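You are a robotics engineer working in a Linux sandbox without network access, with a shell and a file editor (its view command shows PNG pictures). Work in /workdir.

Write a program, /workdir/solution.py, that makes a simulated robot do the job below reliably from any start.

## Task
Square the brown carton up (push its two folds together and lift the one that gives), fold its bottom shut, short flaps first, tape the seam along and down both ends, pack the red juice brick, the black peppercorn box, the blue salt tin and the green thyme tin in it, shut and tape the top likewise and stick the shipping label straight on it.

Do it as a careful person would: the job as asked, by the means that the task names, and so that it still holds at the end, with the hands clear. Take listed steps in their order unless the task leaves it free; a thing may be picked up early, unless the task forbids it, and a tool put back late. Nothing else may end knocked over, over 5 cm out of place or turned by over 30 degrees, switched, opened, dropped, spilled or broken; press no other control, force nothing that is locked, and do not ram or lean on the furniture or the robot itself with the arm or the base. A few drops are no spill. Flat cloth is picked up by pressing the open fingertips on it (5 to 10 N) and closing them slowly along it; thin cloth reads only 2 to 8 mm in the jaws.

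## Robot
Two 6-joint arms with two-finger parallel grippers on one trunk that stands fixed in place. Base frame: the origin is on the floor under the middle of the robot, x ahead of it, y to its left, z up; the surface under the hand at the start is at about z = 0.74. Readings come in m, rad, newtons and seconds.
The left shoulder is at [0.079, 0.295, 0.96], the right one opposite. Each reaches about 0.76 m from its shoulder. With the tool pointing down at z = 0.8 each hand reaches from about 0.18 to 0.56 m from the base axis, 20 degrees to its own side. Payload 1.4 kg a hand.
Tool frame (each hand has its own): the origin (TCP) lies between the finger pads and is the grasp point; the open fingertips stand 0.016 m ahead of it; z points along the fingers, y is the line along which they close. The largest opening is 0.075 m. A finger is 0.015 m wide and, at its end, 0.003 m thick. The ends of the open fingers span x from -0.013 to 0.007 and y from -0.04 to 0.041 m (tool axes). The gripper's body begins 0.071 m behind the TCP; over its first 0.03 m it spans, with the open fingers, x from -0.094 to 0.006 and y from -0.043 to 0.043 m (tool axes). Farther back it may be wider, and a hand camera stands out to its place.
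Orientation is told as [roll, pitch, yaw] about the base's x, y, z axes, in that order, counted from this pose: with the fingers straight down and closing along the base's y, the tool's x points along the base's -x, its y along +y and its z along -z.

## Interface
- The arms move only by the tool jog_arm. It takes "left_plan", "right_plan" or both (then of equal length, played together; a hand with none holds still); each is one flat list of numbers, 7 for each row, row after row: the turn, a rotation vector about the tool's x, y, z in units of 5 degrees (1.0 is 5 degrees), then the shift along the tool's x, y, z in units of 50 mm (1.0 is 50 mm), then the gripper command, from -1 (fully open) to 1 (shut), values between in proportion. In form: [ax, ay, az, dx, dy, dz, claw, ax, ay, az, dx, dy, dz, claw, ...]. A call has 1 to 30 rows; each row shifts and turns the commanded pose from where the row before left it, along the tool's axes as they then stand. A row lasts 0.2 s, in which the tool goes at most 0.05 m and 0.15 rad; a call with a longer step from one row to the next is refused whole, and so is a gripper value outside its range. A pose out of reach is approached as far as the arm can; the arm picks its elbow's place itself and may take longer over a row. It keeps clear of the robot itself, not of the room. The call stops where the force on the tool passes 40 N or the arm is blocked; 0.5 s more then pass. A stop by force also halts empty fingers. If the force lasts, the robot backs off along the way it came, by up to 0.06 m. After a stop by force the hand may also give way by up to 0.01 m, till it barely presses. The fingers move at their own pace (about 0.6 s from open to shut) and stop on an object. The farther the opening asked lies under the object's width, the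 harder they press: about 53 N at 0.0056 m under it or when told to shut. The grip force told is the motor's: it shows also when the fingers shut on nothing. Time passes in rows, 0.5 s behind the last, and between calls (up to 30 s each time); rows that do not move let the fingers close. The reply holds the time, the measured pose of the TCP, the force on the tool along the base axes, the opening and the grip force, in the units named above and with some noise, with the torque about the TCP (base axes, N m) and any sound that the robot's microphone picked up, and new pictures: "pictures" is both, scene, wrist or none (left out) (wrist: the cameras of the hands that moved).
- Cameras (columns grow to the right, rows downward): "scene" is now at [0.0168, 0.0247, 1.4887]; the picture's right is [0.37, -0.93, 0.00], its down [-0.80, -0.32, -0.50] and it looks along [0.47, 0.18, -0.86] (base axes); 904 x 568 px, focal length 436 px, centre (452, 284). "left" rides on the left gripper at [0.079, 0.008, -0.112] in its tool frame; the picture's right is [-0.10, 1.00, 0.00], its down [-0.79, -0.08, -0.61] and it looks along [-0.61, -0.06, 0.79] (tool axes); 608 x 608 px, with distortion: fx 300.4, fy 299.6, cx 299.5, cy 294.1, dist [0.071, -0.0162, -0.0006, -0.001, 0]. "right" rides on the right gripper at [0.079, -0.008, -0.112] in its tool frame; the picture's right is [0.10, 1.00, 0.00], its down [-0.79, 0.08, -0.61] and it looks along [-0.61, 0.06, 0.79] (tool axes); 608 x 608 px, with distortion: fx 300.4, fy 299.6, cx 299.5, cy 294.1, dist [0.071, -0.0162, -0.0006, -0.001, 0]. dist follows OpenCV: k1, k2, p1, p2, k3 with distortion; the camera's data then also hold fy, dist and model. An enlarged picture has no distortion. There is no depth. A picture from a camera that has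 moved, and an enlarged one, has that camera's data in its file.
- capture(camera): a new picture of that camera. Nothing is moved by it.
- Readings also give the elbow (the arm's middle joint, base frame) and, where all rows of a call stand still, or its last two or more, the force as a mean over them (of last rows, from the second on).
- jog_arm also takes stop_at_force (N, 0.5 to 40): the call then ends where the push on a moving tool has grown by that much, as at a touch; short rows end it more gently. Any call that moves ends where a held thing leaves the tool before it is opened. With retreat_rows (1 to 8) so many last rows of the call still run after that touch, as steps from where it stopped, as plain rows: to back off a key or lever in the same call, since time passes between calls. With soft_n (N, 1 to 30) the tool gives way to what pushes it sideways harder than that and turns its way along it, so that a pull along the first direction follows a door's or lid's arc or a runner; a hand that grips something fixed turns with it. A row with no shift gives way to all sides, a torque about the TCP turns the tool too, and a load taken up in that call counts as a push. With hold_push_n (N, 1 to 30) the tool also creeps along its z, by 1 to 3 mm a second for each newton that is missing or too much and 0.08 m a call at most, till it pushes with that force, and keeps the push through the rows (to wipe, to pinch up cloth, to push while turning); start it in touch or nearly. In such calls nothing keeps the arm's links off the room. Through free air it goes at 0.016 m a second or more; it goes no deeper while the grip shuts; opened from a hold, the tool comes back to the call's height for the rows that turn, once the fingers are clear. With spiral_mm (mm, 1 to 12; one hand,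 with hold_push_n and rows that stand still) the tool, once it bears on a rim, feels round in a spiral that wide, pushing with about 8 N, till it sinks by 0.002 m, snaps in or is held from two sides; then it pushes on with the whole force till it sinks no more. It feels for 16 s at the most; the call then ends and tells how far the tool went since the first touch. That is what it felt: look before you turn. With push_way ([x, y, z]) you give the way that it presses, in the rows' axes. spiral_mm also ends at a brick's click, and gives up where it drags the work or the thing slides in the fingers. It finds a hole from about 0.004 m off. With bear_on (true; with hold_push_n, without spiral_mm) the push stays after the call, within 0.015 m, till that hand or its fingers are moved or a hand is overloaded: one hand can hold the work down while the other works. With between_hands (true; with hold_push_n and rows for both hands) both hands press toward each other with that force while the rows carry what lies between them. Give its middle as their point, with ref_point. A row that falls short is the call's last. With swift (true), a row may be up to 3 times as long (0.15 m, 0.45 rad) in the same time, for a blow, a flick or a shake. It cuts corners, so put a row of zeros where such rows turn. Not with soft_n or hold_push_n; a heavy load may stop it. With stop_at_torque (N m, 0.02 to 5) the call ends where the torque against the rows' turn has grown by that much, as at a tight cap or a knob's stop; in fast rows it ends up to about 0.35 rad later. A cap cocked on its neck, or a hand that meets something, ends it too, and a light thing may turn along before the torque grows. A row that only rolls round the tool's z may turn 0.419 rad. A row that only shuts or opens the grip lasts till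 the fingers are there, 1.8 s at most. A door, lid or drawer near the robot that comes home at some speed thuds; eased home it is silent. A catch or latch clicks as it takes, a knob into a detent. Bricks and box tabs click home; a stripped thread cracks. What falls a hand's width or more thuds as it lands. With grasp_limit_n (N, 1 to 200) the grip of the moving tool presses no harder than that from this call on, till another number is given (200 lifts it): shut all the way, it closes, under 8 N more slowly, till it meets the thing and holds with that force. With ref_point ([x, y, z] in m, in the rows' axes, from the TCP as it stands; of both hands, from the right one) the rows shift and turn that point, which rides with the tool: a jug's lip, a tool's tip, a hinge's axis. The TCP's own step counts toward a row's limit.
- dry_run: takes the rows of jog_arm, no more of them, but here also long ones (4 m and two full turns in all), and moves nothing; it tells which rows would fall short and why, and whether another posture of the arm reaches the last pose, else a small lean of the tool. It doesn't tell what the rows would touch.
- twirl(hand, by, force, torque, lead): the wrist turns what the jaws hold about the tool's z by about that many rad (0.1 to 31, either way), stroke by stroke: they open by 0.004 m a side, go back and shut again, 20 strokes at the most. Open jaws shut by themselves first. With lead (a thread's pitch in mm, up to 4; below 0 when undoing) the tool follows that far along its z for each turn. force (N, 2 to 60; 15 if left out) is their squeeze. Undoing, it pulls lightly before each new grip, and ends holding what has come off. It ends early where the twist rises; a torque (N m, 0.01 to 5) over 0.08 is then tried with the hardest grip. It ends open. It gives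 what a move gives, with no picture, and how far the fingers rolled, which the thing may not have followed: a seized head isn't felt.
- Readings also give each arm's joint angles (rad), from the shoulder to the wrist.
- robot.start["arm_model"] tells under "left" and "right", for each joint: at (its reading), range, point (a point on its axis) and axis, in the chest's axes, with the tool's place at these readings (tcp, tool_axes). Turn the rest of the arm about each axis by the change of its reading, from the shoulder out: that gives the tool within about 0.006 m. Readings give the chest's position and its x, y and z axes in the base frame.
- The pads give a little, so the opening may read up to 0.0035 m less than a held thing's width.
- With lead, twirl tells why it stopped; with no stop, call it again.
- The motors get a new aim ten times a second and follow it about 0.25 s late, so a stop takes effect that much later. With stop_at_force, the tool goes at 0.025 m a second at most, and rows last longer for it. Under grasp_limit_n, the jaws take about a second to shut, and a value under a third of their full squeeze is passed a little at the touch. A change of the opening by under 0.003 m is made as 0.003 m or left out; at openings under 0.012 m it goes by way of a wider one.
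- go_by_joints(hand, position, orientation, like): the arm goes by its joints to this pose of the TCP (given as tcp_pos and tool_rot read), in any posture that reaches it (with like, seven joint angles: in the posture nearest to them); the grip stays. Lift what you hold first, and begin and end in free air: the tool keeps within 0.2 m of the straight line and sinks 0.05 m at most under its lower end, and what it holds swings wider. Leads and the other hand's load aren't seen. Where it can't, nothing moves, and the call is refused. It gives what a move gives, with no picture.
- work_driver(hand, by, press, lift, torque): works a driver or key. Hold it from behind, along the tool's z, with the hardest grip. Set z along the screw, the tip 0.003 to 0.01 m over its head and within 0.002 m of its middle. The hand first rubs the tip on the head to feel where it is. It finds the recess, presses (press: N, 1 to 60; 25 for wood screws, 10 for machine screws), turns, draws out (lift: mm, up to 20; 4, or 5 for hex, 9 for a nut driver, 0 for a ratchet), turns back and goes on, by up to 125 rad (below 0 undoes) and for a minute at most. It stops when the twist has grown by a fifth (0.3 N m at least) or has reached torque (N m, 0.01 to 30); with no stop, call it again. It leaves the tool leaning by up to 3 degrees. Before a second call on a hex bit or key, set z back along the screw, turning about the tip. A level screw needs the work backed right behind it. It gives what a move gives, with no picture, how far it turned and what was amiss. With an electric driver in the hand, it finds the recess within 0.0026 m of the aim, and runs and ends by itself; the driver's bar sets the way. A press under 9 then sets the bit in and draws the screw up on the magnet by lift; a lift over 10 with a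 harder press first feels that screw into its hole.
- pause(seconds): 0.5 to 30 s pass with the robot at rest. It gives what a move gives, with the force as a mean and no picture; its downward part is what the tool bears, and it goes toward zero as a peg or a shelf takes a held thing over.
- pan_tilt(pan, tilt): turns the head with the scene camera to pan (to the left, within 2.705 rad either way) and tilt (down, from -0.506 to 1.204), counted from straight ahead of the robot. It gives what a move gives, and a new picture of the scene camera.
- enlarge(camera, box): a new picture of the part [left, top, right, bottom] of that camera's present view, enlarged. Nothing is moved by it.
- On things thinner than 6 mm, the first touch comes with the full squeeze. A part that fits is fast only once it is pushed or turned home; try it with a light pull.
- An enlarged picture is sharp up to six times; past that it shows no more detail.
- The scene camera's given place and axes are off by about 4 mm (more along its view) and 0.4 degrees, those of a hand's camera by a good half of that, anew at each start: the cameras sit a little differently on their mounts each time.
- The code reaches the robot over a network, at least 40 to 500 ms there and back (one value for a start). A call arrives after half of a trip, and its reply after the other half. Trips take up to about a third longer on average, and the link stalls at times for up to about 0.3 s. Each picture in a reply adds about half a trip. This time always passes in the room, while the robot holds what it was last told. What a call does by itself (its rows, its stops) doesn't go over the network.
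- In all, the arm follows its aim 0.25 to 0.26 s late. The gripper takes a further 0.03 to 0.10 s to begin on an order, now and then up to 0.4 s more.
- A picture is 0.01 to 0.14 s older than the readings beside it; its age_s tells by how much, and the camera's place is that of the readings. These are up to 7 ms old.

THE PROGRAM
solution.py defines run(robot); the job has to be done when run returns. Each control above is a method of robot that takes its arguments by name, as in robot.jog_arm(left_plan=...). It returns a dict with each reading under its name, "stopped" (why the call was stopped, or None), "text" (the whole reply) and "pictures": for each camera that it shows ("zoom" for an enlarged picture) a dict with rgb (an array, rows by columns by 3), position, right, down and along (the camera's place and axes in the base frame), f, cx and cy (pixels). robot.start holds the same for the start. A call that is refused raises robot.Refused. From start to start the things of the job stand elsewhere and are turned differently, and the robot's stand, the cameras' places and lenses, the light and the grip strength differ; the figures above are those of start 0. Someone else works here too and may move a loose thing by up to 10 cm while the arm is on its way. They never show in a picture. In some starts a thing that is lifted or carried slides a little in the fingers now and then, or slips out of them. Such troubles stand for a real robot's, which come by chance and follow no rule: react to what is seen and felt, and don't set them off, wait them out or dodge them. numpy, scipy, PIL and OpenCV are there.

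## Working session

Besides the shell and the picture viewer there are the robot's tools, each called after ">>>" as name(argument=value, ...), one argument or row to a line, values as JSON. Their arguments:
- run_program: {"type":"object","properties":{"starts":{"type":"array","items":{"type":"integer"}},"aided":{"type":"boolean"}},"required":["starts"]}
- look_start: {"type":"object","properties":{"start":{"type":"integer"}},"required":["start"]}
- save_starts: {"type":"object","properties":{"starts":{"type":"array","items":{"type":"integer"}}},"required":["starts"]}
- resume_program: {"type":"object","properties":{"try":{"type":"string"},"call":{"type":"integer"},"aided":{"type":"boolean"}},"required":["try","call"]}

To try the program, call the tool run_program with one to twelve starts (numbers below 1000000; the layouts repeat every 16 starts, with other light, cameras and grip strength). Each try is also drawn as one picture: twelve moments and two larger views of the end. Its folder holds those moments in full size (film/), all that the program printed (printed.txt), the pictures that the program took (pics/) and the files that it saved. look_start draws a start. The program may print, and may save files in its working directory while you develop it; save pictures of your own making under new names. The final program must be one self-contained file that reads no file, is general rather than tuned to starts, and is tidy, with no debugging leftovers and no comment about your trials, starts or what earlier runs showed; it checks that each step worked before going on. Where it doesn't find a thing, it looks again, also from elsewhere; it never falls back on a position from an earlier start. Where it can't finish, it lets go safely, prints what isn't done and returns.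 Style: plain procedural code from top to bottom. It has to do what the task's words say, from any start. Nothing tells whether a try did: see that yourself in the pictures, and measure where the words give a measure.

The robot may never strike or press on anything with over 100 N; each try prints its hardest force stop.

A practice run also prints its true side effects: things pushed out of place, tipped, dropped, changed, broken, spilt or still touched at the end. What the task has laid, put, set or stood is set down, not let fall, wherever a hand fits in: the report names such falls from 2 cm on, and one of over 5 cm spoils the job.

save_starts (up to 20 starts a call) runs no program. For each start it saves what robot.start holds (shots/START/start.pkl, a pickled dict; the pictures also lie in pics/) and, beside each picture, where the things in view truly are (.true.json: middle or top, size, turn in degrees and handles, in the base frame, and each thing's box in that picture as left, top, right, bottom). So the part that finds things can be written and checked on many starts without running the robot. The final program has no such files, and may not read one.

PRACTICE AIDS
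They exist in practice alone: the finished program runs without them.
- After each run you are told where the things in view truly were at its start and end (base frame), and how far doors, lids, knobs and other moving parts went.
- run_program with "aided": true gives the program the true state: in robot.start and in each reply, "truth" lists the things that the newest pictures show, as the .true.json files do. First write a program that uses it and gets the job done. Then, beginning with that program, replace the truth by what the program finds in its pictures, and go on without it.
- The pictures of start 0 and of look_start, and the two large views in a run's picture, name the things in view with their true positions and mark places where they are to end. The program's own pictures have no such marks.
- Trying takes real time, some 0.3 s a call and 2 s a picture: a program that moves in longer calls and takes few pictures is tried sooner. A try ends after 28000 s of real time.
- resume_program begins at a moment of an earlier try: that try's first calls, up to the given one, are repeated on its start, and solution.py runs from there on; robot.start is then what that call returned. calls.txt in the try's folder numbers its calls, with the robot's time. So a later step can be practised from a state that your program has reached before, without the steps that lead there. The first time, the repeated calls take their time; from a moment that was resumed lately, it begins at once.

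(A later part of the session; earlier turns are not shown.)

```bash
cd /workdir && cat src/d_square.py src/e_gun.py
```

```text
# ---- measuring the carton; its frame K is in its middle, with x toward the left wall and z toward the top
def carton_state(): return S['K'], S['skew'], S['flaps']
def set_carton(K, skew, flaps):
    S.update(K=K, skew=skew, flaps=np.array(flaps, float)); S['things']['carton'] = panels(*carton_state())
def stages(states):
    """The carton's boards, each with a frame for every one of these states."""
    return [(np.array([b[0] for b in same]), same[0][1]) for same in zip(*[panels(*state) for state in states])]
def resting(K, skew, flaps):
    """The carton's frame, moved up or down till its lowest corner is on the table."""
    return shifted(K, (TABLE - min(at(T, CORNERS * half)[:, 2].min() for T, half in panels(K, skew, flaps))) * Z)
def sheet():
    """The frame of the lying carton's front wall."""
    K = S['K']
    return place(*at(K, V(np.cos(S['skew']), -np.sin(S['skew']), 0) * WIDTH / 2)[:2], heading(K[:3, 2]))
def fit_carton(pic, K, skew, flaps, give_skew, give_flaps, reaches=(48, 32, 16, 8, 5)):
    """The carton's state near this one that best fits the picture, and the share of its outline that does."""
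    def state(x):
        a, T = skew + x[3], slid(K, x)
        if abs(K[2, 1]) > 0.7: T[2, 3] = TABLE + BOARD + np.sin(a) * WIDTH / 2
        return T, a, flaps + x[4:].reshape(2, 4)
    give_skew = 0.5 if S['taped'].any() else give_skew
    spread = np.r_[0.02, 0.02, 10 * D, give_skew * D, np.where(S['taped'][:, None], 0.01, give_flaps * np.ones((2, 4))).ravel() * D]
    fits = [fit_outline([pic], 'brown', lambda x: solids(panels(*state(x))), V(0, 0, 0, s * give_skew * D, *[0] * 8), spread, reaches, part=0.6) for s in (0, -1, 1)[:1 + 2 * (give_skew > 2)]]
    x, share = max(fits, key=lambda f: f[1]); x[4:] *= (spread[4:] > 3.5 * D) | (np.abs(x[4:]) > 6 * D)
    return state(x), share
RIM = np.array([(x, 1, 0, 1, 0, 0) for x in np.linspace(-0.9, 0.9, 20)] + [(x, y, 0, 0, 1, 0) for x in (-1, 1) for y in np.linspace(-0.5, 0.9, 7)])
def rim_shows(pic, boards, k):
    """How well the free rim of one board lies on steps in brightness, where the other boards don't hide it."""
    T, half = boards[k]; P = at(T, RIM[:, :3] * half); uv = pixel(pic, P); normal = unit(pixel(pic, P + 0.001 * RIM[:, 3:] @ T[:3, :3].T) - uv)[:, ::-1] * (1, -1)
    rays = P[:, None] + unit(pic['T'][:3, 3] - P)[:, None] * np.arange(0.005, 0.2, 0.004)[:, None]
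    free = np.min([box_gap(b, rays).min(1) for b in boards[:k] + boards[k + 1:]], 0) > 0.0005
    (_, one, clear), (_, two, _) = [edges(dict(pic, hidden=pic['robot']), tone(pic, 'bright'), uv, way * normal, 8) for way in (1, -1)]
    return np.mean(free * clear * (np.minimum(np.maximum(one, two) / 0.3, 1) - 0.4))
def short_flaps(pic, K, skew, flaps):
    """The flaps with the upper short ones put right, as these hardly show in the outline: the near one by its rim, and folded ones by the long flaps on them."""
    end = upper_end(K); near = ends(K)[0]; long = flaps[end, [0, 2]].max() / D
    angle = max(V(-56, -50, -44, -4, 0, 4, 40, 46, 52) * D, key=lambda a: rim_shows(pic, panels(K, skew, turned(flaps, end, {near: a})), 4 + 4 * end + near))
    if long < 20 and abs(angle - flaps[end, near]) > 25 * D: flaps = turned(flaps, end, {near: angle})
    return turned(flaps, end, {i: np.interp(long, (4, 8, 30, 45, 90), (48, 62, 82, 87, 90)) * D for i in (1, 3) if flaps[end, i] > 25 * D})
def carton_picture(K, half):
    """A close-up of the carton, with what else looks brown hidden: the floor, the walls, the tape roll and the red brick."""
    pic = close_up(K[:3, 3], half); behind = solids([(S['at']['table'] @ offset(0, -0.2, 0), TOP[1] + 0.2 * Y), S['things']['leaflet'][0]])
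    pic['robot'] = pic['hidden'].copy(); pic['hidden'] |= 1 - paint(pic, behind) | paint(pic, [body for name in ('gun', 'red juice brick') for body in solids(S['things'].get(name, [])[:1])])
    return pic
def carton_shows(guesses, skew, flaps):
    """Fit the carton's place, its skew and its flaps to a close-up, these within about so many degrees of one of the guesses; gives whether it fits."""
    pic = carton_picture(S['K'], 0.22)
    fits = [fit_carton(pic, *guess, skew, flaps) for guess in guesses]; state, share = fits[np.argmax([f[1] - 0.01 * k for k, f in enumerate(fits)])]
    P('  shares', np.round([f[1] for f in fits], 2))  # dev
    wide = carton_picture(S['K'], 0.4) if share < 0.7 else None
    for K, *shape in guesses if share < 0.7 else []:
        bodies = solids(panels(np.eye(4), *shape))
        K = max((refine([wide], 'brown', bodies, slid(K, x), 0.035) for x in itertools.product(V(0, -0.07, 0.07), V(0, -0.07, 0.07), V(0, -25, 25) * D)), key=lambda f: f[1])[0]
        pic = carton_picture(K, 0.22); state, share = max((state, share), fit_carton(pic, K, *shape, skew, flaps), key=lambda f: f[1])
    for i in (0, 2, 1, 3) * 2:
        K, a, f = state; end = int(K[2, 2] > 0.7 or S['taped'][0])
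        if share > 0.78 or S['taped'][end]: break
        fits = [fit_carton(pic, K, a, turned(f, end, {i: angle * D}), 1, 4, (10, 5)) for angle in range(-60, 91 if i % 2 else 46, 15)]
        state, share = max([(state, share), *[fit for fit in fits if fit[1] > share + 0.02]], key=lambda fit: fit[1] + 0.3 * rim_shows(pic, panels(*fit[0]), 4 + 4 * end + i))
    if share > 0.55: set_carton(*state[:2], short_flaps(pic, *state) if abs(state[0][2, 2]) > 0.7 else state[2])
    report('measured %.2f' % share, pic)  # dev
    return share > 0.55
def measure(skew=1, flaps=1):
    """Look at the carton, also with the head turned if need be, and then at the loose things."""
    park(); guesses = [carton_state()] + S.pop('before', [])
    for turn in (0, 0.35, -0.35):
        if turn: turn_head(heading(S['K'][:3, 3]) + turn, 1.1)
        if carton_shows(guesses, skew + 10 * abs(turn), flaps + 20 * abs(turn)): break
    else: raise Failed('the carton cannot be made out')
    if turn: turn_head(S['pan'])
    watch()
    return True
def let_go():
    """Take the force off the hands; open the empty ones a little, and draw them back the way that has most room; put back what the others hold."""
    hands = [hand for hand in HANDS if S['held'][hand] is None]
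    for hand in S['adrift']: attempt(settle, hand, joints(hand))
    for hand in hands: attempt(play, {hand: [joints(hand)]}, 0.1, {hand: max(S['width'][hand], min(opening(hand) + 0.012, 0.075))}, grasp_limit_n=200)
    for hand in hands:
        T = pose(hand)
        if gap(hand, joints(hand), skip=['arm']) > 0.04: continue
        options = ways(lambda back, up: [shifted(T, d * unit(up * Z - back * T[:3, 2])) for d in (0.03, 0.06)], (1, 0.3), (0, 0.5, 1))
        way, rating = pick(hand, np.eye(4), options, 0.005)
        if rating > -100: attempt(go, hand, *way)
    for hand in HANDS:
        if S['taken'][hand]: attempt(play, {hand: [joints(hand)]}, 0.1); attempt(put_back, hand)
def attempt(step, *arguments, **named):
    """Do a step; gives what kept it from its end, if anything did."""
    try: step(*arguments, **named)
    except Failed as error:
        P('TROUBLE', error)  # dev
        return str(error)
def persist(step, done, tries=3, strict=False):
    """Do a step till the check after it holds."""
    for _ in range(tries):
        P('STEP', step.__name__, S['n'], round(S['last']['t']))  # dev
        before = carton_state(); trouble = attempt(step); S['before'] = [before]; S.pop('least', None)
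        if trouble: let_go()
        good = done(); S.pop('before', None)
        if good and not (trouble and strict):
            S['apart'] = 0.005
            return
    raise Failed(trouble or 'the check after it failed')
def best(*rated):
    """The ways among these that all can be gone."""
    if min(r[1] for r in rated) < S.pop('least', -0.7): raise Failed('the hands cannot reach that')
    return rated
# ---- squaring the carton up
def sheet_room(C):
    """The room round the flat carton in this frame, which has to stay on the table."""
    return min(clearance([(C @ SHEET[0], SHEET[1])]), inside(at(C, SHEET[0][:3, 3])) - 0.05)
def sheet_path(C, goal):
    """Frames on the flat carton's way to a goal: straight, or with its turn made at a spot that has room for it."""
    a, b = C @ SHEET[0], goal @ SHEET[0]; need = min(sheet_room(C), 0.012) - 0.002
    def path(spot):
        stops = [a, b] if spot is None else [a, frame(a[:3, :3], spot), frame(b[:3, :3], spot), b]
        count = lambda u, v: int(max(norm(u[:3, 3] - v[:3, 3]) / 0.02, norm(logm(u[:3, :3].T @ v[:3, :3])) / 0.1)) + 2
        return [C] + [between(u, v, t) @ inv(SHEET[0]) for u, v in zip(stops, stops[1:]) for t in np.linspace(0, 1, count(u, v))[1:]]
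    spots = spread_over(a, V(0.24, 0.24), 0.03); prices = norm(spots - a[:3, 3]) + norm(spots - b[:3, 3])
    spot, rating = search(lambda p: (1 + (sheet_room(T) - need) / 0.01 for T in path(p)[::-1]), [None, *spots], np.r_[0, prices])
    return path(spot), rating
def dragging_ways(path):
    """For each hand, the best way for its open fingertips to ride on the flat carton through these frames."""
    frames = np.array([path[0], *path, path[-1]]); heights = [0.05] + [0.011] * len(path) + [0.05]; other = None
    spots = [V(x, y, 0) for x in (-0.09, 0, 0.09) for y in (0.065, -0.03, -0.12, -0.21)]; left = lambda p: at(path[len(path) // 2], p)[1]
    for hand in ('right', 'left'):
        spots = sorted(spots, key=left, reverse=hand == 'left'); turn = -heading(frames[len(path) // 2][:3, 0]) / D
        toward = turn + (40 if hand == 'right' else -40)
        options = ways(lambda p, lean, camera: [tool(lean, toward, camera, *p[:2], z) for z in heights], spots[:9], (0, 14, -14), (180, 135, -135, 90, -90))
        W, rating = pick(hand, frames, options, 0.015, width=0.05, touch=['table'], skip=['carton'] + ['arm'] * (other is None), other=other)
        other = ik(hand, W[::2])[0]
        yield W, rating
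def drag(path):
    """Drag the flat carton along this path under both hands' fingertips, as far as they can follow it."""
    count, rating = search(lambda n: (r for _, r in dragging_ways(path[:n])), range(len(path), 1, -1), np.linspace(0, 1, len(path) - 1))
    riders = {hand: W for hand, (W, rating) in zip(('right', 'left'), best(*dragging_ways(path[:count])))}
    for hand, W in riders.items(): travel(hand, W[0], 0.05)
    for hand, W in riders.items(): servo(hand, shifted(W[1], 0.012 * Z))
    play({hand: bear(hand, W[1], -6 * Z) for hand, W in riders.items()}, 0.05)
    play({hand: bear(hand, W[2:-1], -6 * Z + 2.5 * unit(np.diff(W[1:-1, :3, 3], axis=0) + 1e-6)) for hand, W in riders.items()}, 0.05)
    pulls = dict.fromkeys(HANDS, 0)
    for _ in range(4):
        lags = {hand: (W[-2][:3, 3] - tip(hand)) * V(1, 1, 0) for hand, W in riders.items()}
        if max(map(norm, lags.values())) < 0.004: break
        pulls = {hand: pulls[hand] + unit(lag) * min(250 * norm(lag), 2) for hand, lag in lags.items()}
        play({hand: bear(hand, W[-2], -6 * Z + 2.5 * unit((W[-2] - W[-3])[:3, 3] + 1e-6) + pulls[hand]) for hand, W in riders.items()}, 0.05)
    loc(path[count - 1], 'dragged')  # dev
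    play({hand: bear(hand, W[-2:]) for hand, W in riders.items()}, 0.08)
    set_carton(lying(path[count - 1], S['skew']), S['skew'], S['flaps'])
def pinch(half, side, slant, along, flip):
    """A pose in a flap's frame with the jaws near its corner, slanted from along the hinge toward the hinge."""
    z = V(-side * np.cos(slant * D), -np.sin(slant * D), 0)
    return frame(axes(z, np.cross(z, Z) * flip), V(side * (half - 0.018 - along), FLAP / 2 - 0.018, 0) + 0.012 * z)
def feel_flap(hand):
    if not 0.001 < opening(hand) < 0.006: raise Failed('the flap is not in the hand')
def grab_flap(hand): jaws(hand, 0); feel_flap(hand)
def turned(flaps, end, angles):
    flaps = flaps.copy()
    for i, a in angles.items(): flaps[end, i] = a
    return flaps
def raised(C, skew, angle=88):
    """The lying carton's state with these degrees of skew, and the back bottom flap raised by so many."""
    return lying(C, skew * D), skew * D, turned(S['flaps'], 0, {2: -angle * D})
def back_flap(*state): return panels(*raised(*state))[6][0]
def flap_edge(angle): return V(0.003 - HEIGHT / 2 - FLAP * np.cos(angle * D), -0.2, 0.006 + FLAP * np.sin(angle * D))
def from_below(R, p): return frame(R, p + np.sign(R[2, 1]) * R[:, 1] * 0.02)
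def opening_ways(C):
    """The right hand's way under the back flap and over with it, and the left hand's onto the back wall, onto the front flap, and to the left fold."""
    flaps = [back_flap(np.eye(4), *state) for state in ((2, 42), (2, 65), (2,), (30,), (60,), (85,), (105,), (120,), (135,), (88, 45))]
    def way(flip, toward, slant, lean):
        R = aim_axes(lean * D, toward * D, (toward + 90 * flip) * D); grip = pinch(0, -1, slant, 0.032, flip) @ offset(0, 0, -0.002)
        return [from_below(R, p) for p in (V(-0.145, -0.2, 0.04), V(-0.145, -0.2, 0), flap_edge(42))] + [F @ grip for F in flaps] + [flaps[-1] @ grip @ offset(0, 0, -0.045)]
    W, rating = pick('right', C, ways(way, (1, -1), (0, 12, -12, 24), (90, 78, 102, 66, 114, 126), (48, 54)), 0.015, width=0.04, touch=['table'], skip=['arm', 'carton']); Q = ik('right', W)[0]
    yield W, rating
    presses = ways(lambda y, lean, toward, camera: [tool(lean, toward, camera, -0.015, y, z) for z in (0.05, 0.011)], (-0.1, -0.085, -0.07), (12, 20, 26), (-60, -30, -90), (180, 135, -135, 90, -90))
    yield pick('left', C, presses, 0.02, width=0.04, touch=['table'], skip=['carton'], other=[*Q[:4], ik('right', shifted(W[2], C[:3, :3] @ V(0.02, 0.005, 0.02)))[0]])
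    pins = ways(lambda x, y, lean, toward, camera: [tool(lean, toward, camera, x, y, 0.004) @ offset(0, 0, -back) for back in (0.09, 0, 0, 0, 0, 0, 0, 0.09)], (-0.098, -0.108), (-0.07, -0.064), (48, 54, 42), (0, -12, -24, 12), (90, -90))
    yield pick('left', C, pins, 0.008, width=0, touch=['table', 'carton'], other=Q[5:10], carton=stages([raised(C, skew) for skew in (2, 2, 15, 30, 45, 75, 102, 58)]))
    stops = ways(lambda lean, toward, camera, x: [tool(lean, toward, camera, x, 0.114 + y, z) for y, z in ((0.03, 0.07), (0, 0), (0.05, 0.08))], (45, 50, 40), (-90, -75, -60, -45), (-90, -120, 180), (-0.03, 0, -0.06))
    yield pick('left', C, stops, 0.008, width=0, touch=['table', 'carton'], other=Q[7:10], carton=stages([raised(C, skew) for skew in (58, 102, 102)]))
def opening_rating(C):
    yield min(sheet_room(C), inside(at(C, [(-0.14, -0.2, 0), (-0.11, -0.07, 0), (-0.06, 0.115, 0)]))) / 0.015
    yield from (clearance(panels(*raised(C, skew))) / 0.015 for skew in (135, 90))
    yield from (r for _, r in opening_ways(C))
def opening_spots():
    """The frames that the flat carton may be opened in, and their prices."""
    C = sheet(); spots = [C] + [place(*p) for p in itertools.product(np.arange(0.42, 0.57, 0.02), np.arange(-0.13, 0.13, 0.025), np.arange(-32, 33, 8) * D)]
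    return spots, np.array([0] + [0.3 + 0.5 * norm((T - C)[:3, 3]) + 0.1 * norm(T[:3, 0] - C[:3, 0]) + 2 * abs(T[0, 3] - 0.485) for T in spots[1:]])
def flap_is_up(): return S['flaps'][0, 2] < -30 * D
def place_sheet():
    """Bring the lying carton to where both hands can work on it."""
    goal, rating = make_room(opening_rating, *opening_spots())
    P('  opening spot', np.round(goal[:2, 3], 3), round(heading(goal[:3, 0]) / D), round(rating, 2))  # dev
    for moves in range(4):
        if min(opening_rating(sheet())) > min(rating, 0.8) - 0.3 - 0.2 * moves: return
        if S['skew'] > 12 * D or flap_is_up(): move_carton(lying(goal, S['skew']), 0)
        else: drag(sheet_path(sheet(), goal)[0])
        measure()
def raise_flap(C, above, low, grip, up, down):
    """Hold the flat carton down, lift the back flap by its edge, and pinch it; gives the frame in which the carton then lies."""
    travel('left', up, 0.04); servo('left', shifted(down, 0.012 * Z)); push('left', down, -14 * Z); anchor = tip('left')
    def slip(): return (tip('left') - anchor) * V(1, 1, 0)
    def spot(*p): return from_below(low[:3, :3], at(C, *p) + slip())
    travel('right', above, 0.04); servo('right', shifted(low, 0.012 * Z)); push('right', low, -3 * Z, 0.04); floor = tip('right')[2] - low[2, 3]
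    go('right', shifted(low, 0.012 * Z))
    for x in (-0.14, -0.13, -0.12):
        servo('right', spot(x, -0.2, floor + 0.003), speed=0.03, limit=5)
        loc(C, 'slide %.4f' % floor)  # dev
    flat = S['flaps'][0, 2] > -6 * D; push('right', pose('right'), 3.5 * flat * C[:3, 0] - 1.5 * Z)
    error = (C[:3, :3].T @ (tip('right') - spot(flap_edge(0))[:3, 3]) + V(0.003, 0, 0.003)) * V(flat, 0, 1)
    loc(C, 'edge'); P('  error', np.round(error, 4))  # dev
    for angle in (8, 18, 30, 42, 30):
        servo('right', spot(flap_edge(angle) + error + min(angle, 18) * 0.0002 * X), limit=10)
        loc(C, 'flap')  # dev
    moved = slip() + C[:3, 0] * error[0]; servo('right', shifted(grip, moved), limit=6); grab_flap('right')
    C = shifted(C, moved); set_carton(*raised(C, 2, 42)); lift_off('left', shifted(down, slip()))
    return C
def lead(C, grip, skew, force, way):
    """Take the pinched back wall to this skew with this force, and with more of it along this way while it lags."""
    T = back_flap(C, skew) @ grip; A = C[:3, :3]
    for more in (0, 2, 4, 6, 8):
        push('right', T, A @ (force + more * way), 0.08); feel_flap('right')
        loc(C, 'lead %d %d' % (skew, more))  # dev
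        if dot(T[:3, 3] - tip('right'), A @ along_arc(skew)) < 0.01: return
    raise Failed('the walls do not give')
def along_arc(skew): return V(0, np.sin(skew * D), np.cos(skew * D))
def lift_wall(C, grip, skew, near, pin):
    """Pin the front flap on the table, and lift the back wall, so that the walls part; gives the frame in which the carton then lies."""
    travel('left', near, 0); go('left', shifted(pin, 0.012 * Z)); servo('left', shifted(pin, 0.008 * Z), limit=5); push('left', pin, -16 * Z); anchor = tip('left')
    loc(C, 'pinned')  # dev
    for angle in [a for a in (15, 30, 45, 60, 75, 90, 102) if a > skew]:
        play({'left': bear('left', pin, -16 * Z - 4 * np.sin(angle * D) * C[:3, 1]), 'right': bear('right', back_flap(C, angle - 8) @ grip, 4 * C[:3, :3] @ along_arc(angle))}, 0.08)
        lead(shifted(C, (tip('left') - anchor) * V(1, 1, 0)), grip, angle, 5 * along_arc(angle), along_arc(angle))
    moved = (tip('left') - anchor) * V(1, 1, 0); C = shifted(C, moved); pin = shifted(pin, moved)
    play({'left': bear('left', [pin] * 3, -14 * Z), 'right': bear('right', [back_flap(C, angle) @ grip for angle in (88, 73, 58)])}, 0.08); set_carton(*raised(C, 58))
    loc(C, 'back')  # dev
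    push('left', pin, 0 * Z); go('left', shifted(pin, 0.01 * Z), shifted(near, moved))
    return C
def push_folds(C, grip, above, stop, away):
    """Push the upper fold toward the lower one, against the left hand, and press it on over so far that the walls spring back to square."""
    A = C[:3, :3]; travel('left', above, 0); servo('left', shifted(stop, 0.015 * Z)); push('left', stop, A @ V(0, -1, -5)); C = shifted(C, 0.006 * A[:, 1])
    for angle, force in ((72, 4), (88, 6), (102, 8)):
        way = unit(0.085 * Y - (back_flap(np.eye(4), angle) @ grip)[:3, 3] * V(0, 1, 1)); push('left', stop, A @ V(0, -0.5 * force, -5)); lead(C, grip, angle, force * way, way)
    play({'left': bear('left', stop, -A[:, 1]), 'right': bear('right', back_flap(C, 106) @ grip, A @ V(0, 2.2, -12))}, 0.08); go('left', shifted(stop, A @ V(0, 0.015, 0.015)), away)
    set_carton(*raised(C, 106)); park('left')
    for angle in (116, 126): lead(C, grip, angle, V(0, 1, -9), -Z)
    attempt(lead, C, grip, 133, V(0, 1, -9), -Z); feel_flap('right'); call('pause', seconds=25)
    play({'right': bear('right', [back_flap(C, angle) @ grip for angle in (126, 109, 92)], np.outer((-5, -3, -2), Z))}, 0.08)
    push('right', [back_flap(C, 90, angle) @ grip for angle in (66, 45)], -2 * Z); jaws('right', 0.03); go('right', back_flap(C, 90, 45) @ grip @ offset(0, 0, -0.045))
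    set_carton(*raised(C, 92, 45))
def open_carton():
    """Pinch the back flap and turn it upright; lift the back wall by it, and push the two folds together."""
    place_sheet(); C = start = sheet(); skew = S['skew'] / D; W, presses, pins, stops = [way for way, _ in best(*opening_ways(C))]; grip = inv(back_flap(C, 2, 42)) @ W[3]
    if flap_is_up():
        T = back_flap(C, skew, 42) @ grip; pinch_flap('right', T @ offset(0, 0, -0.045), T, 0.055)
    else: C = raise_flap(C, *W[:2], W[3], *presses); travel('left', shifted(pins[0], 0.1 * C[:3, 1] + 0.05 * Z), 0)
    loc(C, 'pinched')  # dev
    for angle in (58, 74, 88):
        T = back_flap(C, skew, angle) @ grip; push('right', T, -6 * Z, point=at(inv(T), at(C, 0, -0.2 + WIDTH * (1 - np.cos(skew * D)), 0)))
        loc(C, 'turn')  # dev
    feel_flap('right'); C = shifted(C, (tip('right') - T[:3, 3]) * V(1, 1, 0)); set_carton(*raised(C, skew))
    if skew < 50: C = lift_wall(C, grip, skew, *(C @ inv(start) @ pins[:2]))
    push_folds(C, grip, *(C @ inv(start) @ stops))
def squared():
    """Whether the carton is about square, whichever state a try has left it in."""
    guesses = [raised(sheet(), *state) for state in ((90, 45), (55, 45), (25, 45), (2, 45), (2, 20), (2, 0))]; set_carton(*min(guesses, key=lambda guess: abs(guess[1] - S['skew']) + abs(guess[2] - S['flaps']).max() / 10)); S['before'] = guesses
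    return measure(10, some_flaps(0, [2], 10)) and 81 * D < S['skew'] < 103 * D
def some_flaps(end, which, degrees): return turned(np.ones((2, 4)), end, {i: degrees if i in which else 3 for i in range(4)})
def square_up():
    measure(); persist(open_carton, squared, 4); S['busy'] = []
    for name in ITEMS:
        if handy(name, S['things'][name][0][0]) < 0.45: attempt(move_item, name, PACKING, 0.45)
# ---- taking things, and the tape gun; its frame has x from the handle toward the roller, and z up where it lies
ROLLER, WEIGHT = V(0.1415, -0.0505, 0), V(0.02, -0.005, 0)
GUN_BALLS = np.array([(*(V(0.0345, 0.0075) + 0.027 * level(a * D)[:2]), 0, 0.035) for a in range(0, 360, 60)] + [(*ROLLER[:2], z, 0.013) for z in (-0.018, 0, 0.018)]
                     + [(0.128, -0.028, z, 0.007) for z in (-0.02, 0, 0.02)] + [(0.1, -0.025, -0.022, 0.012)] + [(x, -0.017, 0, 0.018) for x in (-0.14, -0.11, -0.08, -0.05)])
def take(hand, name, grip, width, size, force):
    """Bring the open hand over a thing, make sure with its camera that the thing is there, and grip it where it is so thick."""
    travel(hand, shifted(S['at'][name] @ grip, 0.08 * Z), width)
    pics = [look(hand)]
    if not check(name, pics, 0.012, 0.35):
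        G, share, kind = find(name, pics, S['at'][name], V(0.04, 0.04))
        if share > SEEN.get(name, 0.6): set_thing(name, G, kind)
        if not 0.3 < share <= SEEN.get(name, 0.6) or norm((G - S['at'][name])[:3, 3]) > 0.012: raise Failed('the %s does not lie as it did' % name)
    T = S['at'][name] @ grip; servo(hand, shifted(T, 0.04 * Z)); go(hand, T, speed=0.06); servo(hand, T, limit=5)
    if tip(hand)[2] - T[2, 3] > 0.006: raise Failed('the hand does not get down on the %s' % name)
    jaws(hand, 0, grasp_limit_n=force)
    if abs(opening(hand) - size) > 0.007: raise Failed('the %s is not in the hand' % name)
    S['taken'][hand] = name, S['at'].pop(name), T; del S['things'][name]
    return T
def release(hand, width):
    S['load'][hand] = S['held'][hand] = S['taken'][hand] = None; jaws(hand, width, grasp_limit_n=200)
def put_back(hand):
    """Set what the hand holds down where it was taken; if it has slipped out, it will have to be searched for."""
    name, G, T = S['taken'][hand]; width = opening(hand)
    if width > 0.008: travel(hand, shifted(T, 0.08 * Z), speed=0.15); go(hand, shifted(T, 0.015 * Z)); servo(hand, shifted(T, 0.004 * Z), limit=5); S['load'][hand] = None; go(hand, T, speed=0.05)
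    release(hand, min(width + 0.024, 0.075)); set_thing(name, G)
    if width > 0.008: go(hand, shifted(T, 0.08 * Z))
# The hand's poses in the gun's frame; in the first, which is for taping, the camera is on the roller's side.
GRIPS = [tool(lean, 0, camera, x, -0.017, 0) @ offset(0, 0, 0.018) for lean, camera, x in ((15, 0, -0.05), (15, 180, -0.06), (0, 180, -0.068), (28, 180, -0.055), (-6, 180, -0.071))]
def gun_reach(grip, *frames):
    options = ways(lambda: [shifted(grip, z * Z) for z in (0.08, 0)])
    return min(pick('right', G, options, 0.015, width=0.045, touch=['table'], skip=['gun', 'arm'])[1] for G in frames)
def take_gun(grip):
    S['grip'] = grip; T = take('right', 'gun', grip, 0.055, 0.021, 200)
    carry('right', inv(grip), GUN_BALLS); S['load']['right'] = 3.8 * Z, at(inv(grip), WEIGHT)
    go('right', shifted(T, 0.08 * Z))
    gun('lifted')  # dev
def move_gun(G):
    """Lay the gun into this frame."""
    def carry_gun():
        take_gun(search(lambda grip: [gun_reach(grip, S['at']['gun'], G)], GRIPS, np.arange(len(GRIPS)) * 0.02)[0])
        S['taken']['right'] = 'gun', G, G @ S['grip']; put_back('right')
    def there():
        park(); locate('gun')
        return norm((S['at']['gun'] - G)[:3, 3]) < 0.012 and norm((S['at']['gun'] - G)[:3, 0]) < 0.15
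    if not np.allclose(G, S['at']['gun']): persist(carry_gun, there)
def gun_spot(ratings, otherwise):
    """The best frame for the gun that leaves the work these ratings; one from which it can't be taken for taping is rated otherwise."""
    now = S['at']['gun']
    def rate(G):
        set_thing('gun', G); boxes = S['things']['gun']
        if G is not now: yield min(clearance(boxes, 'gun'), clearance([(shifted(T, 0.1 * Z), half) for T, half in boxes], 'gun') + 0.02, inside(at(G, ROLLER)) + 0.02) / 0.03
        yield max(min(gun_reach(GRIPS[0], G), (box_gap(S['things']['plate'][0], at(G, GUN_BALLS[:, :3]) + 0.1 * Z) - GUN_BALLS[:, 3]).min() / 0.006), otherwise)
        yield max(gun_reach(grip, now, G) for grip in GRIPS)
        yield max(gun_reach(grip, S['home']['gun'], G) for grip in GRIPS)
        yield from ratings()
    points = spread_over(S['at']['table'] @ offset(0, -0.15, 0.029), V(0.305, 0.28), 0.025)
    spots = [frame(rz(turn * D + heading(p - BASE['right'])), p) @ offset(*-WEIGHT) for p in points if norm(p - BASE['right']) < 0.62 for turn in range(-110, 111, 15)]
    G, rating = search(rate, [now] + spots, [0] + [0.25 - 0.5 * min(norm(at(T, GUN_BALLS[:, :3]) - V(0.43, -0.05, TABLE)).min(), 0.4) for T in spots]); set_thing('gun', now)
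    P('  gun spot', np.round(G[:2, 3], 3), round(heading(G[:3, 0]) / D), round(rating, 2), 'ready', round(gun_reach(GRIPS[0], G), 1))  # dev
    return G
def clear_gun():
    """Lay the gun where it is out of the way while the carton is opened."""
    things = dict(S['things']); del S['things']['gun']; goal, rating, in_the_way = plan_room(opening_rating, *opening_spots())
    for name in in_the_way: del S['things'][name]
    P('  opening', np.round(goal[:2, 3], 3), round(heading(goal[:3, 0]) / D), round(rating, 2), in_the_way)  # dev
    def ratings():
        yield from (r + 1 - rating for r in opening_rating(goal))
        yield sheet_path(sheet(), goal)[1]
    G = gun_spot(ratings, 0.6); S['things'] = things; move_gun(G)
def gun(tag):  # dev
    g=truth().get('red tape gun');G=pose('right')@inv(S['grip']);E=inv(G)
    P('   gun',tag,'off',(np.round(at(E,g['centre'])*1e3),round(g['yaw']-heading(G[:3,0])/D),g['tilt']) if g else None,'F',np.round(felt('right',at(inv(S['grip']),ROLLER)),1),'o',opening('right'))
```

```bash
cd /workdir && cat src/g_tape.py; sed -n 1,222p src/f_fold.py | grep -n "^def " ; sed -n '/^def work/,/^def sweep/p' src/f_fold.py | head -90
```

```text
# ---- taping
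END = LENGTH / 2 + BOARD
def seam(K):
    """The frame on the middle of the upper seam: x along it toward the robot, z up."""
    return frame(rz(heading(-np.sign(K[0, 0]) * K[:3, 0])), K[:3, 3] + (HEIGHT / 2 + BOARD) * Z)
def gun_pose(p, tilt):
    """The hand's pose in the seam's frame, with the gun's roller at this place and its handle tilted forward."""
    R = ry(tilt * D) @ np.column_stack([-Z, -X, Y])
    return frame(R, p - R @ ROLLER) @ (S['grip'] if S['held']['right'] is not None else GRIPS[0])
def roller(H): return at(inv(H) @ pose('right') @ inv(S['grip']), ROLLER)
def press_roller(H, p, tilt, force, hold):
    """Bring the roller to this place with this force, while the left hand holds the carton against it; gives the force still wanting."""
    F = H[:3, :3] @ force; point = at(inv(S['grip']), ROLLER); aims = {'right': bear('right', H @ gun_pose(p, tilt), F, point)}
    if hold is not None: aims['left'] = bear('left', hold, -0.8 * F * V(1, 1, 0) - 16 * Z)
    r = play(aims, 0.05)
    P('  roller', np.round(roller(H), 3), np.round(p, 3), round(tilt), np.round(force, 1), np.round(H[:3, :3].T @ felt('right', point), 1), 'L', np.round(at(inv(H), tip('left')), 3), re.findall('heard.*', r['text'])); show()  # dev
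def wanting(H, error):
    """The force that moves the roller by this much."""
    J = H[:3, :3].T @ jacobian('right', joints('right'), at(inv(S['grip']), ROLLER))[:3]
    return np.linalg.solve(J / STIFF @ J.T, error)
def roll(H, press, step, goal, tilt, hold):
    """Roll along a face of the carton in steps with this force on it, keeping to the seam's line, till the roller has come as far as goal."""
    start = roller(H); way, into = unit(step), unit(press); force = press + V(0.7, 0, 2) * way; free = 1 - np.abs(into); lefts = [1, 1, 1]; most = V(3, 2 if hold is None else 4, 5)
    for _ in range(30):
        left = goal - dot(roller(H), way); lefts.append(left)
        if left < (0.003 if left < lefts[-4] - 0.002 else 0.015) or 'snap' in S['heard']: return
        p = roller(H) * V(1, 0, 1) + way * min(left, norm(step)); press_roller(H, p, tilt(p), force, hold)
        if dot(roller(H) - start, into) > 0.02: raise Failed('the roller has run off the carton')
        force = press + free * np.clip(force + 0.6 * wanting(H, free * (p - roller(H))), -most, most)
    raise Failed('the roller is stuck')
def hover(H, p, tilt, hold, near):
    """Bring the roller to this place through the air."""
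    force = 0 * Z
    for _ in range(5):
        press_roller(H, p, tilt, force, hold)
        if (np.abs(p - roller(H)) < near).all(): return force
        force = force + 0.8 * wanting(H, p - roller(H))
    return force
def taping_ways(K, flaps):
    """The right hand's way with the gun, and the left hand's holds on the near end and on the far end of the seam."""
    H = seam(K); carton = panels(K, S['skew'], turned(flaps, upper_end(K), dict.fromkeys(range(4), 90 * D))); held = S['held']['right']; r = END + 0.012
    way = [gun_pose(V(x, 0, z), tilt) for x, z, tilt in ((-r - 0.035, -0.047, 3), (-r, 0.022, 3), (0.06 - r, 0.012, 3), (0, 0.012, 20), (r, 0.012, 52), (r, -0.055, 52), (r, -0.055, 25), (r + 0.03, 0.045, 25))]
    if held is None: carry('right', inv(GRIPS[0]), GUN_BALLS)
    rated = [pick('right', H, ways(lambda: way), 0.012, width=0.022, skip=['carton', 'arm'])]; Q = ik('right', H @ np.array(way))[0]
    for other, rise, places, sides, towards in ((Q[:3], 0.07, (0.07, 0.08, 0.06), [0], [180]), (Q[4:7], 0.035, (-0.04, -0.07, -0.01, 0.02), (0, -0.018, -0.036), range(60, 241, 30))):
        options = ways(lambda x, y, lean, toward, camera: [tool(lean, toward, camera, x, y, z) for z in (rise, 0)], places, sides, (20, 12), towards, (180, 0))
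        rated.append(pick('left', H, options, 0.015, width=0.06, touch=['carton'], other=other, carton=carton))
    S['held']['right'] = held
    return rated
def hold_long_flaps(H, hold):
    """Catch both long flaps with the left hand's open fingers, and press them shut."""
    K = S['K']; end = upper_end(K); first = np.clip(S['flaps'][end, [0, 2]].min(), 35 * D, 70 * D)
    on_both = lambda angle, width, more=0: shifted(hold, ((WIDTH - width) / 2 / np.tan(angle) + more) * Z)
    travel('left', on_both(first, 0.075, 0.035), 0.075); servo('left', on_both(first, 0.075, 0.022))
    for a, width, force in ((first, 0.075, 2), ((first + 70 * D) / 2, 0.064, 6), (72 * D, 0.05, 10), (90 * D, 0.044, 16)):
        push('left', on_both(a, width), -force * Z, widths={'left': width})
        loc(H, round(a / D))  # dev
    if at(inv(H), tip('left'))[2] > 0.008: raise Failed('the long flaps do not shut')
    set_carton(K, S['skew'], turned(S['flaps'], end, dict.fromkeys(range(4), 90 * D)))
def lift_off(hand, T, away=0.05 * Z): push(hand, T, 0 * Z, 0.1); go(hand, shifted(T, away))
def track():
    """The seam's frame from a new close-up, as the carton shifts under the hands."""
    pic = carton_picture(S['K'], 0.2); K, share = refine([pic], 'brown', solids(panels(np.eye(4), S['skew'], S['flaps'])), S['K'], 0.012, 0.3)
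    P('  track', round(share, 2), np.round(at(inv(seam(S['K'])), seam(K)[:3, 3]), 3), round(wrap(heading(K[:3, 0]) - heading(S['K'][:3, 0])) / D, 1))  # dev
    if share > 0.5: set_carton(K, S['skew'], S['flaps'])
    report('tracked', pic)  # dev
    return seam(S['K'])
def land(H, p, tilt, press, hold, aside=0):
    """Bring the roller from this place onto a wall; it drifts sideways as the force grows, so the aim is put right till it is on the seam's line."""
    for _ in range(3):
        hover(H, p + aside * Y, tilt, hold, V(0.008, 0.004, 0.004)); press_roller(H, p + aside * Y + 0.005 * unit(press), tilt, press, hold)
        if abs(roller(H)[1]) < 0.005: return
        aside = np.clip(aside - roller(H)[1], -0.018, 0.018)
def tape():
    """Roll the gun up the far wall, along the seam and down the near wall, and cut the tape."""
    _, ((_, hold), _), _ = best(*taping_ways(S['K'], S['flaps'])); hold_long_flaps(seam(S['K']), hold); H = track(); p = V(-END - 0.02, 0, -0.045); upright = lambda p: 3
    travel('right', H @ gun_pose(p - 0.027 * X, 3), speed=0.15); land(H, p, 3, 6 * X, hold); S['heard'] = ''
    roll(H, 6 * X, 0.008 * Z, -0.014, upright, hold); far = roller(H)[0]; near = far + 2 * END + 0.022; started = 'rip' in S['heard']
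    press_roller(H, roller(H), 3, 0.5 * X + 1.5 * Z, hold); hover(H, V(far, 0, 0.022), 3, hold, V(0.02, 0.02, 0.005))
    force = hover(H, V(far + 0.022, 0, 0.02), 3, hold, V(0.005, 0.006, 0.01)); press_roller(H, V(far + 0.022, 0, 0.011), 3, force * X - 6 * Z, hold)
    if not started: raise Failed('the tape does not take')
    if roller(H)[2] < -0.003: raise Failed('the roller has missed the top')
    roll(H, -6 * Z, 0.014 * X, far + 0.06, upright, hold); press_roller(H, roller(H), 3, -8 * Z, None); lift_off('left', hold, H[:3, :3] @ V(0.02, 0, 0.06)); park('left')
    for goal in (0.03, near - 0.028): H = track(); roll(H, -6 * Z, 0.014 * X, goal, lambda p: np.interp(p[0], (-0.04, END - 0.02), (3, 52)), None)
    if 'snap' in S['heard']: raise Failed('the tape has torn')
    top = roller(H)[2]; (above, hold), _ = taping_ways(S['K'], S['flaps'])[2]; travel('left', above, 0.05); go('left', hold); push('left', hold, -16 * Z)
    hover(H, V(near, 0, top), 52, hold, V(0.004, 0.01, 0.01)); H = track(); rips = S['heard'].count('rip')
    land(H, V(near, 0, top - 0.026), 52, -6 * X, hold, -0.006); roll(H, -6 * X, -0.009 * Z, 0.054 - top, lambda p: 52, hold)
    if S['heard'].count('rip') < rips + 3 and 'snap' not in S['heard']: H = track(); land(H, V(near, 0, top - 0.05), 52, -7.5 * X, hold, -0.006)
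    P(S['heard'])  # dev
    p = roller(H)
    for tilt in (52, 44, 36, 29, 22):
        if tilt < 52: press_roller(H, p, tilt, -4 * X, hold)
        if 'snap' in S['heard']: break
    S['whole'] = True; press_roller(H, p + 0.03 * X, tilt, 0 * X, hold); lift_off('left', hold, (above - hold)[:3, 3]); attempt(park, 'left'); go('right', H @ gun_pose(p + V(0.03, 0, 0.1), tilt))
def tape_shows(depths=(0.022, 0.032)):
    """Whether tape shows all along the upper seam, and so far down the near wall."""
    H = seam(S['K']); pic = close_up(H[:3, 3], 0.16); line = [(x, 0) for x in np.linspace(-0.09, 0.09, 7)] + [(END, -z) for z in depths]
    across = sample(cv2.GaussianBlur(tone(pic, 'tape'), (0, 0), 2), pixel(pic, at(H, np.array([[(x, y, z) for y in (-0.008, 0.008, -0.042, 0.042)] for x, z in line]))))
    P('  tape shows', np.round((across[:, :2].mean(1) - across[:, 2:].mean(1)) * 100).astype(int))  # dev
    return (across[:, :2].mean(1) - across[:, 2:].mean(1)).min() > 0.02
def tape_seam():
    """Take the gun from its place, tape the upper seam, and put the gun back."""
    end = upper_end(S['K']); S['whole'] = False
    def run_tape():
        shut_long_flaps(); best(*taping_ways(S['K'], S['flaps'])); locate('gun')
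        if gun_reach(GRIPS[0], S['at']['gun']) < 0.6: move_gun(gun_spot(lambda: [clearance(S['things']['carton']) / 0.1], -2))
        take_gun(GRIPS[0]); tape(); park('left'); put_back('right')
    work(run_tape, lambda: measure(1, long_flaps(end, 8)) and S['whole'] and tape_shows())
    S['taped'][end] = True; set_carton(S['K'], S['skew'], turned(S['flaps'], end, dict.fromkeys(range(4), 90 * D)))
2:def upper_end(K): return int(K[2, 2] > 0)
3:def carton_path(K, goal):
9:def landing(goal):
13:def carry_ways(goal, end):
26:def move_carton(goal, end):
33:def bring(goal, slack=1):
37:def work(step, done, strict=False):
45:def standing(x, y, turn, end):
49:def hinge(K, i, way=1):
53:def on_flap(angle, pitch, roll, camera, side, r, width):
57:def sweep(hand, K, i, states, width, r, pitches, rolls, sides, other=None, away=V(-0.04, 0, 0.07), sense=1, room=0.008):
66:def sides(K, flaps): return sorted(flaps, key=lambda i: -hinge(K, i)[1, 3])
67:def states(flaps, end, which, *rows): return [turned(flaps, end, dict(zip(which, np.array(row) * D))) for row in rows]
68:def follow(K, jobs, steps, hold=None, sense=1):
84:def long_flaps(end, degrees): return some_flaps(end, (0, 2), degrees)
85:def ends(K): return sorted((1, 3), key=lambda i: hinge(K, i)[0, 3])
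89:def crease_way(hand, K, flaps, i, other=None):
101:def pinch_flap(hand, near, grip, width=0.04): travel(hand, near, width); go(hand, grip, speed=0.06); servo(hand, grip, limit=4); grab_flap(hand)
102:def turn_flap(hand, i, way, lever):
109:def press_down(hand, T, forces, **kw):
115:def set_flaps(angles): set_carton(S['K'], S['skew'], turned(S['flaps'], upper_end(S['K']), {i: a * D for i, a in angles.items()}))
116:def crease(i):
122:def pressing_way(K, i, r, steps, L):
128:def long_flap_ways(K, flaps, i, other=None):
135:def press_on(R, force):
137:def press_off(R): play({'right': bear('right', R[[1, -1]], np.outer((-2, 0), Z))}, 0.06)
138:def fold_long_flap(i, L, R, opposite=None, leave=None):
149:def locking_ways(K, flaps):
157:def lock_short_flaps():
165:def folded(i, least=30):
168:def shut_long_flaps():
172:def shut_end():
181:def clasp(side, way, along):
185:def tipping_ways(K, spot):
195:def shove_carton(K, spot):
203:def tip_over():
def work(step, done, strict=False):
    """Do a step on the standing carton, which is first brought back to its spot if it has drifted far, or if a try has failed."""
    tries = iter(((2, 0), (0.6, -0.7), (1, -0.7), (1, -0.7)))
    def placed_step():
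        slack, least = next(tries)
        if S['flaps'][upper_end(S['K'])].min() < 56 * D: attempt(bring, S['spot'], slack)
        S['least'] = least; step()
    persist(placed_step, done, 4, strict)
def standing(x, y, turn, end):
    """The frame of the carton standing with this end up."""
    return resting(frame(rz(turn) @ rx(np.pi * (1 - end)), V(x, y, 1)), S['skew'], S['flaps'])
# ---- folding the flaps of the upper end
def hinge(K, i, way=1):
    """The frame at the middle of an upper flap's hinge: z up, and x inward, or outward for the other way."""
    T, half = panels(K, S['skew'])[i]
    return frame(rz(heading(-way * T[:3, 2])), T[:3, 3] + half[1] * Z)
def on_flap(angle, pitch, roll, camera, side, r, width):
    """The pose, in a hinge's frame, in which the outer finger's pad bears on the flap at this angle; the fingers lean inward by pitch, along the hinge by roll."""
    R = ry(-pitch * D) @ rx(roll * D) @ aim_axes(0, 0, camera * D)
    return frame(R, r * V(np.sin(angle), 0, np.cos(angle)) + BOARD / 2 * V(-np.cos(angle), 0, np.sin(angle)) + side * Y + np.sign(R[0, 1]) * R[:, 1] * width / 2)
def sweep(hand, K, i, states, width, r, pitches, rolls, sides, other=None, away=V(-0.04, 0, 0.07), sense=1, room=0.008):
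```

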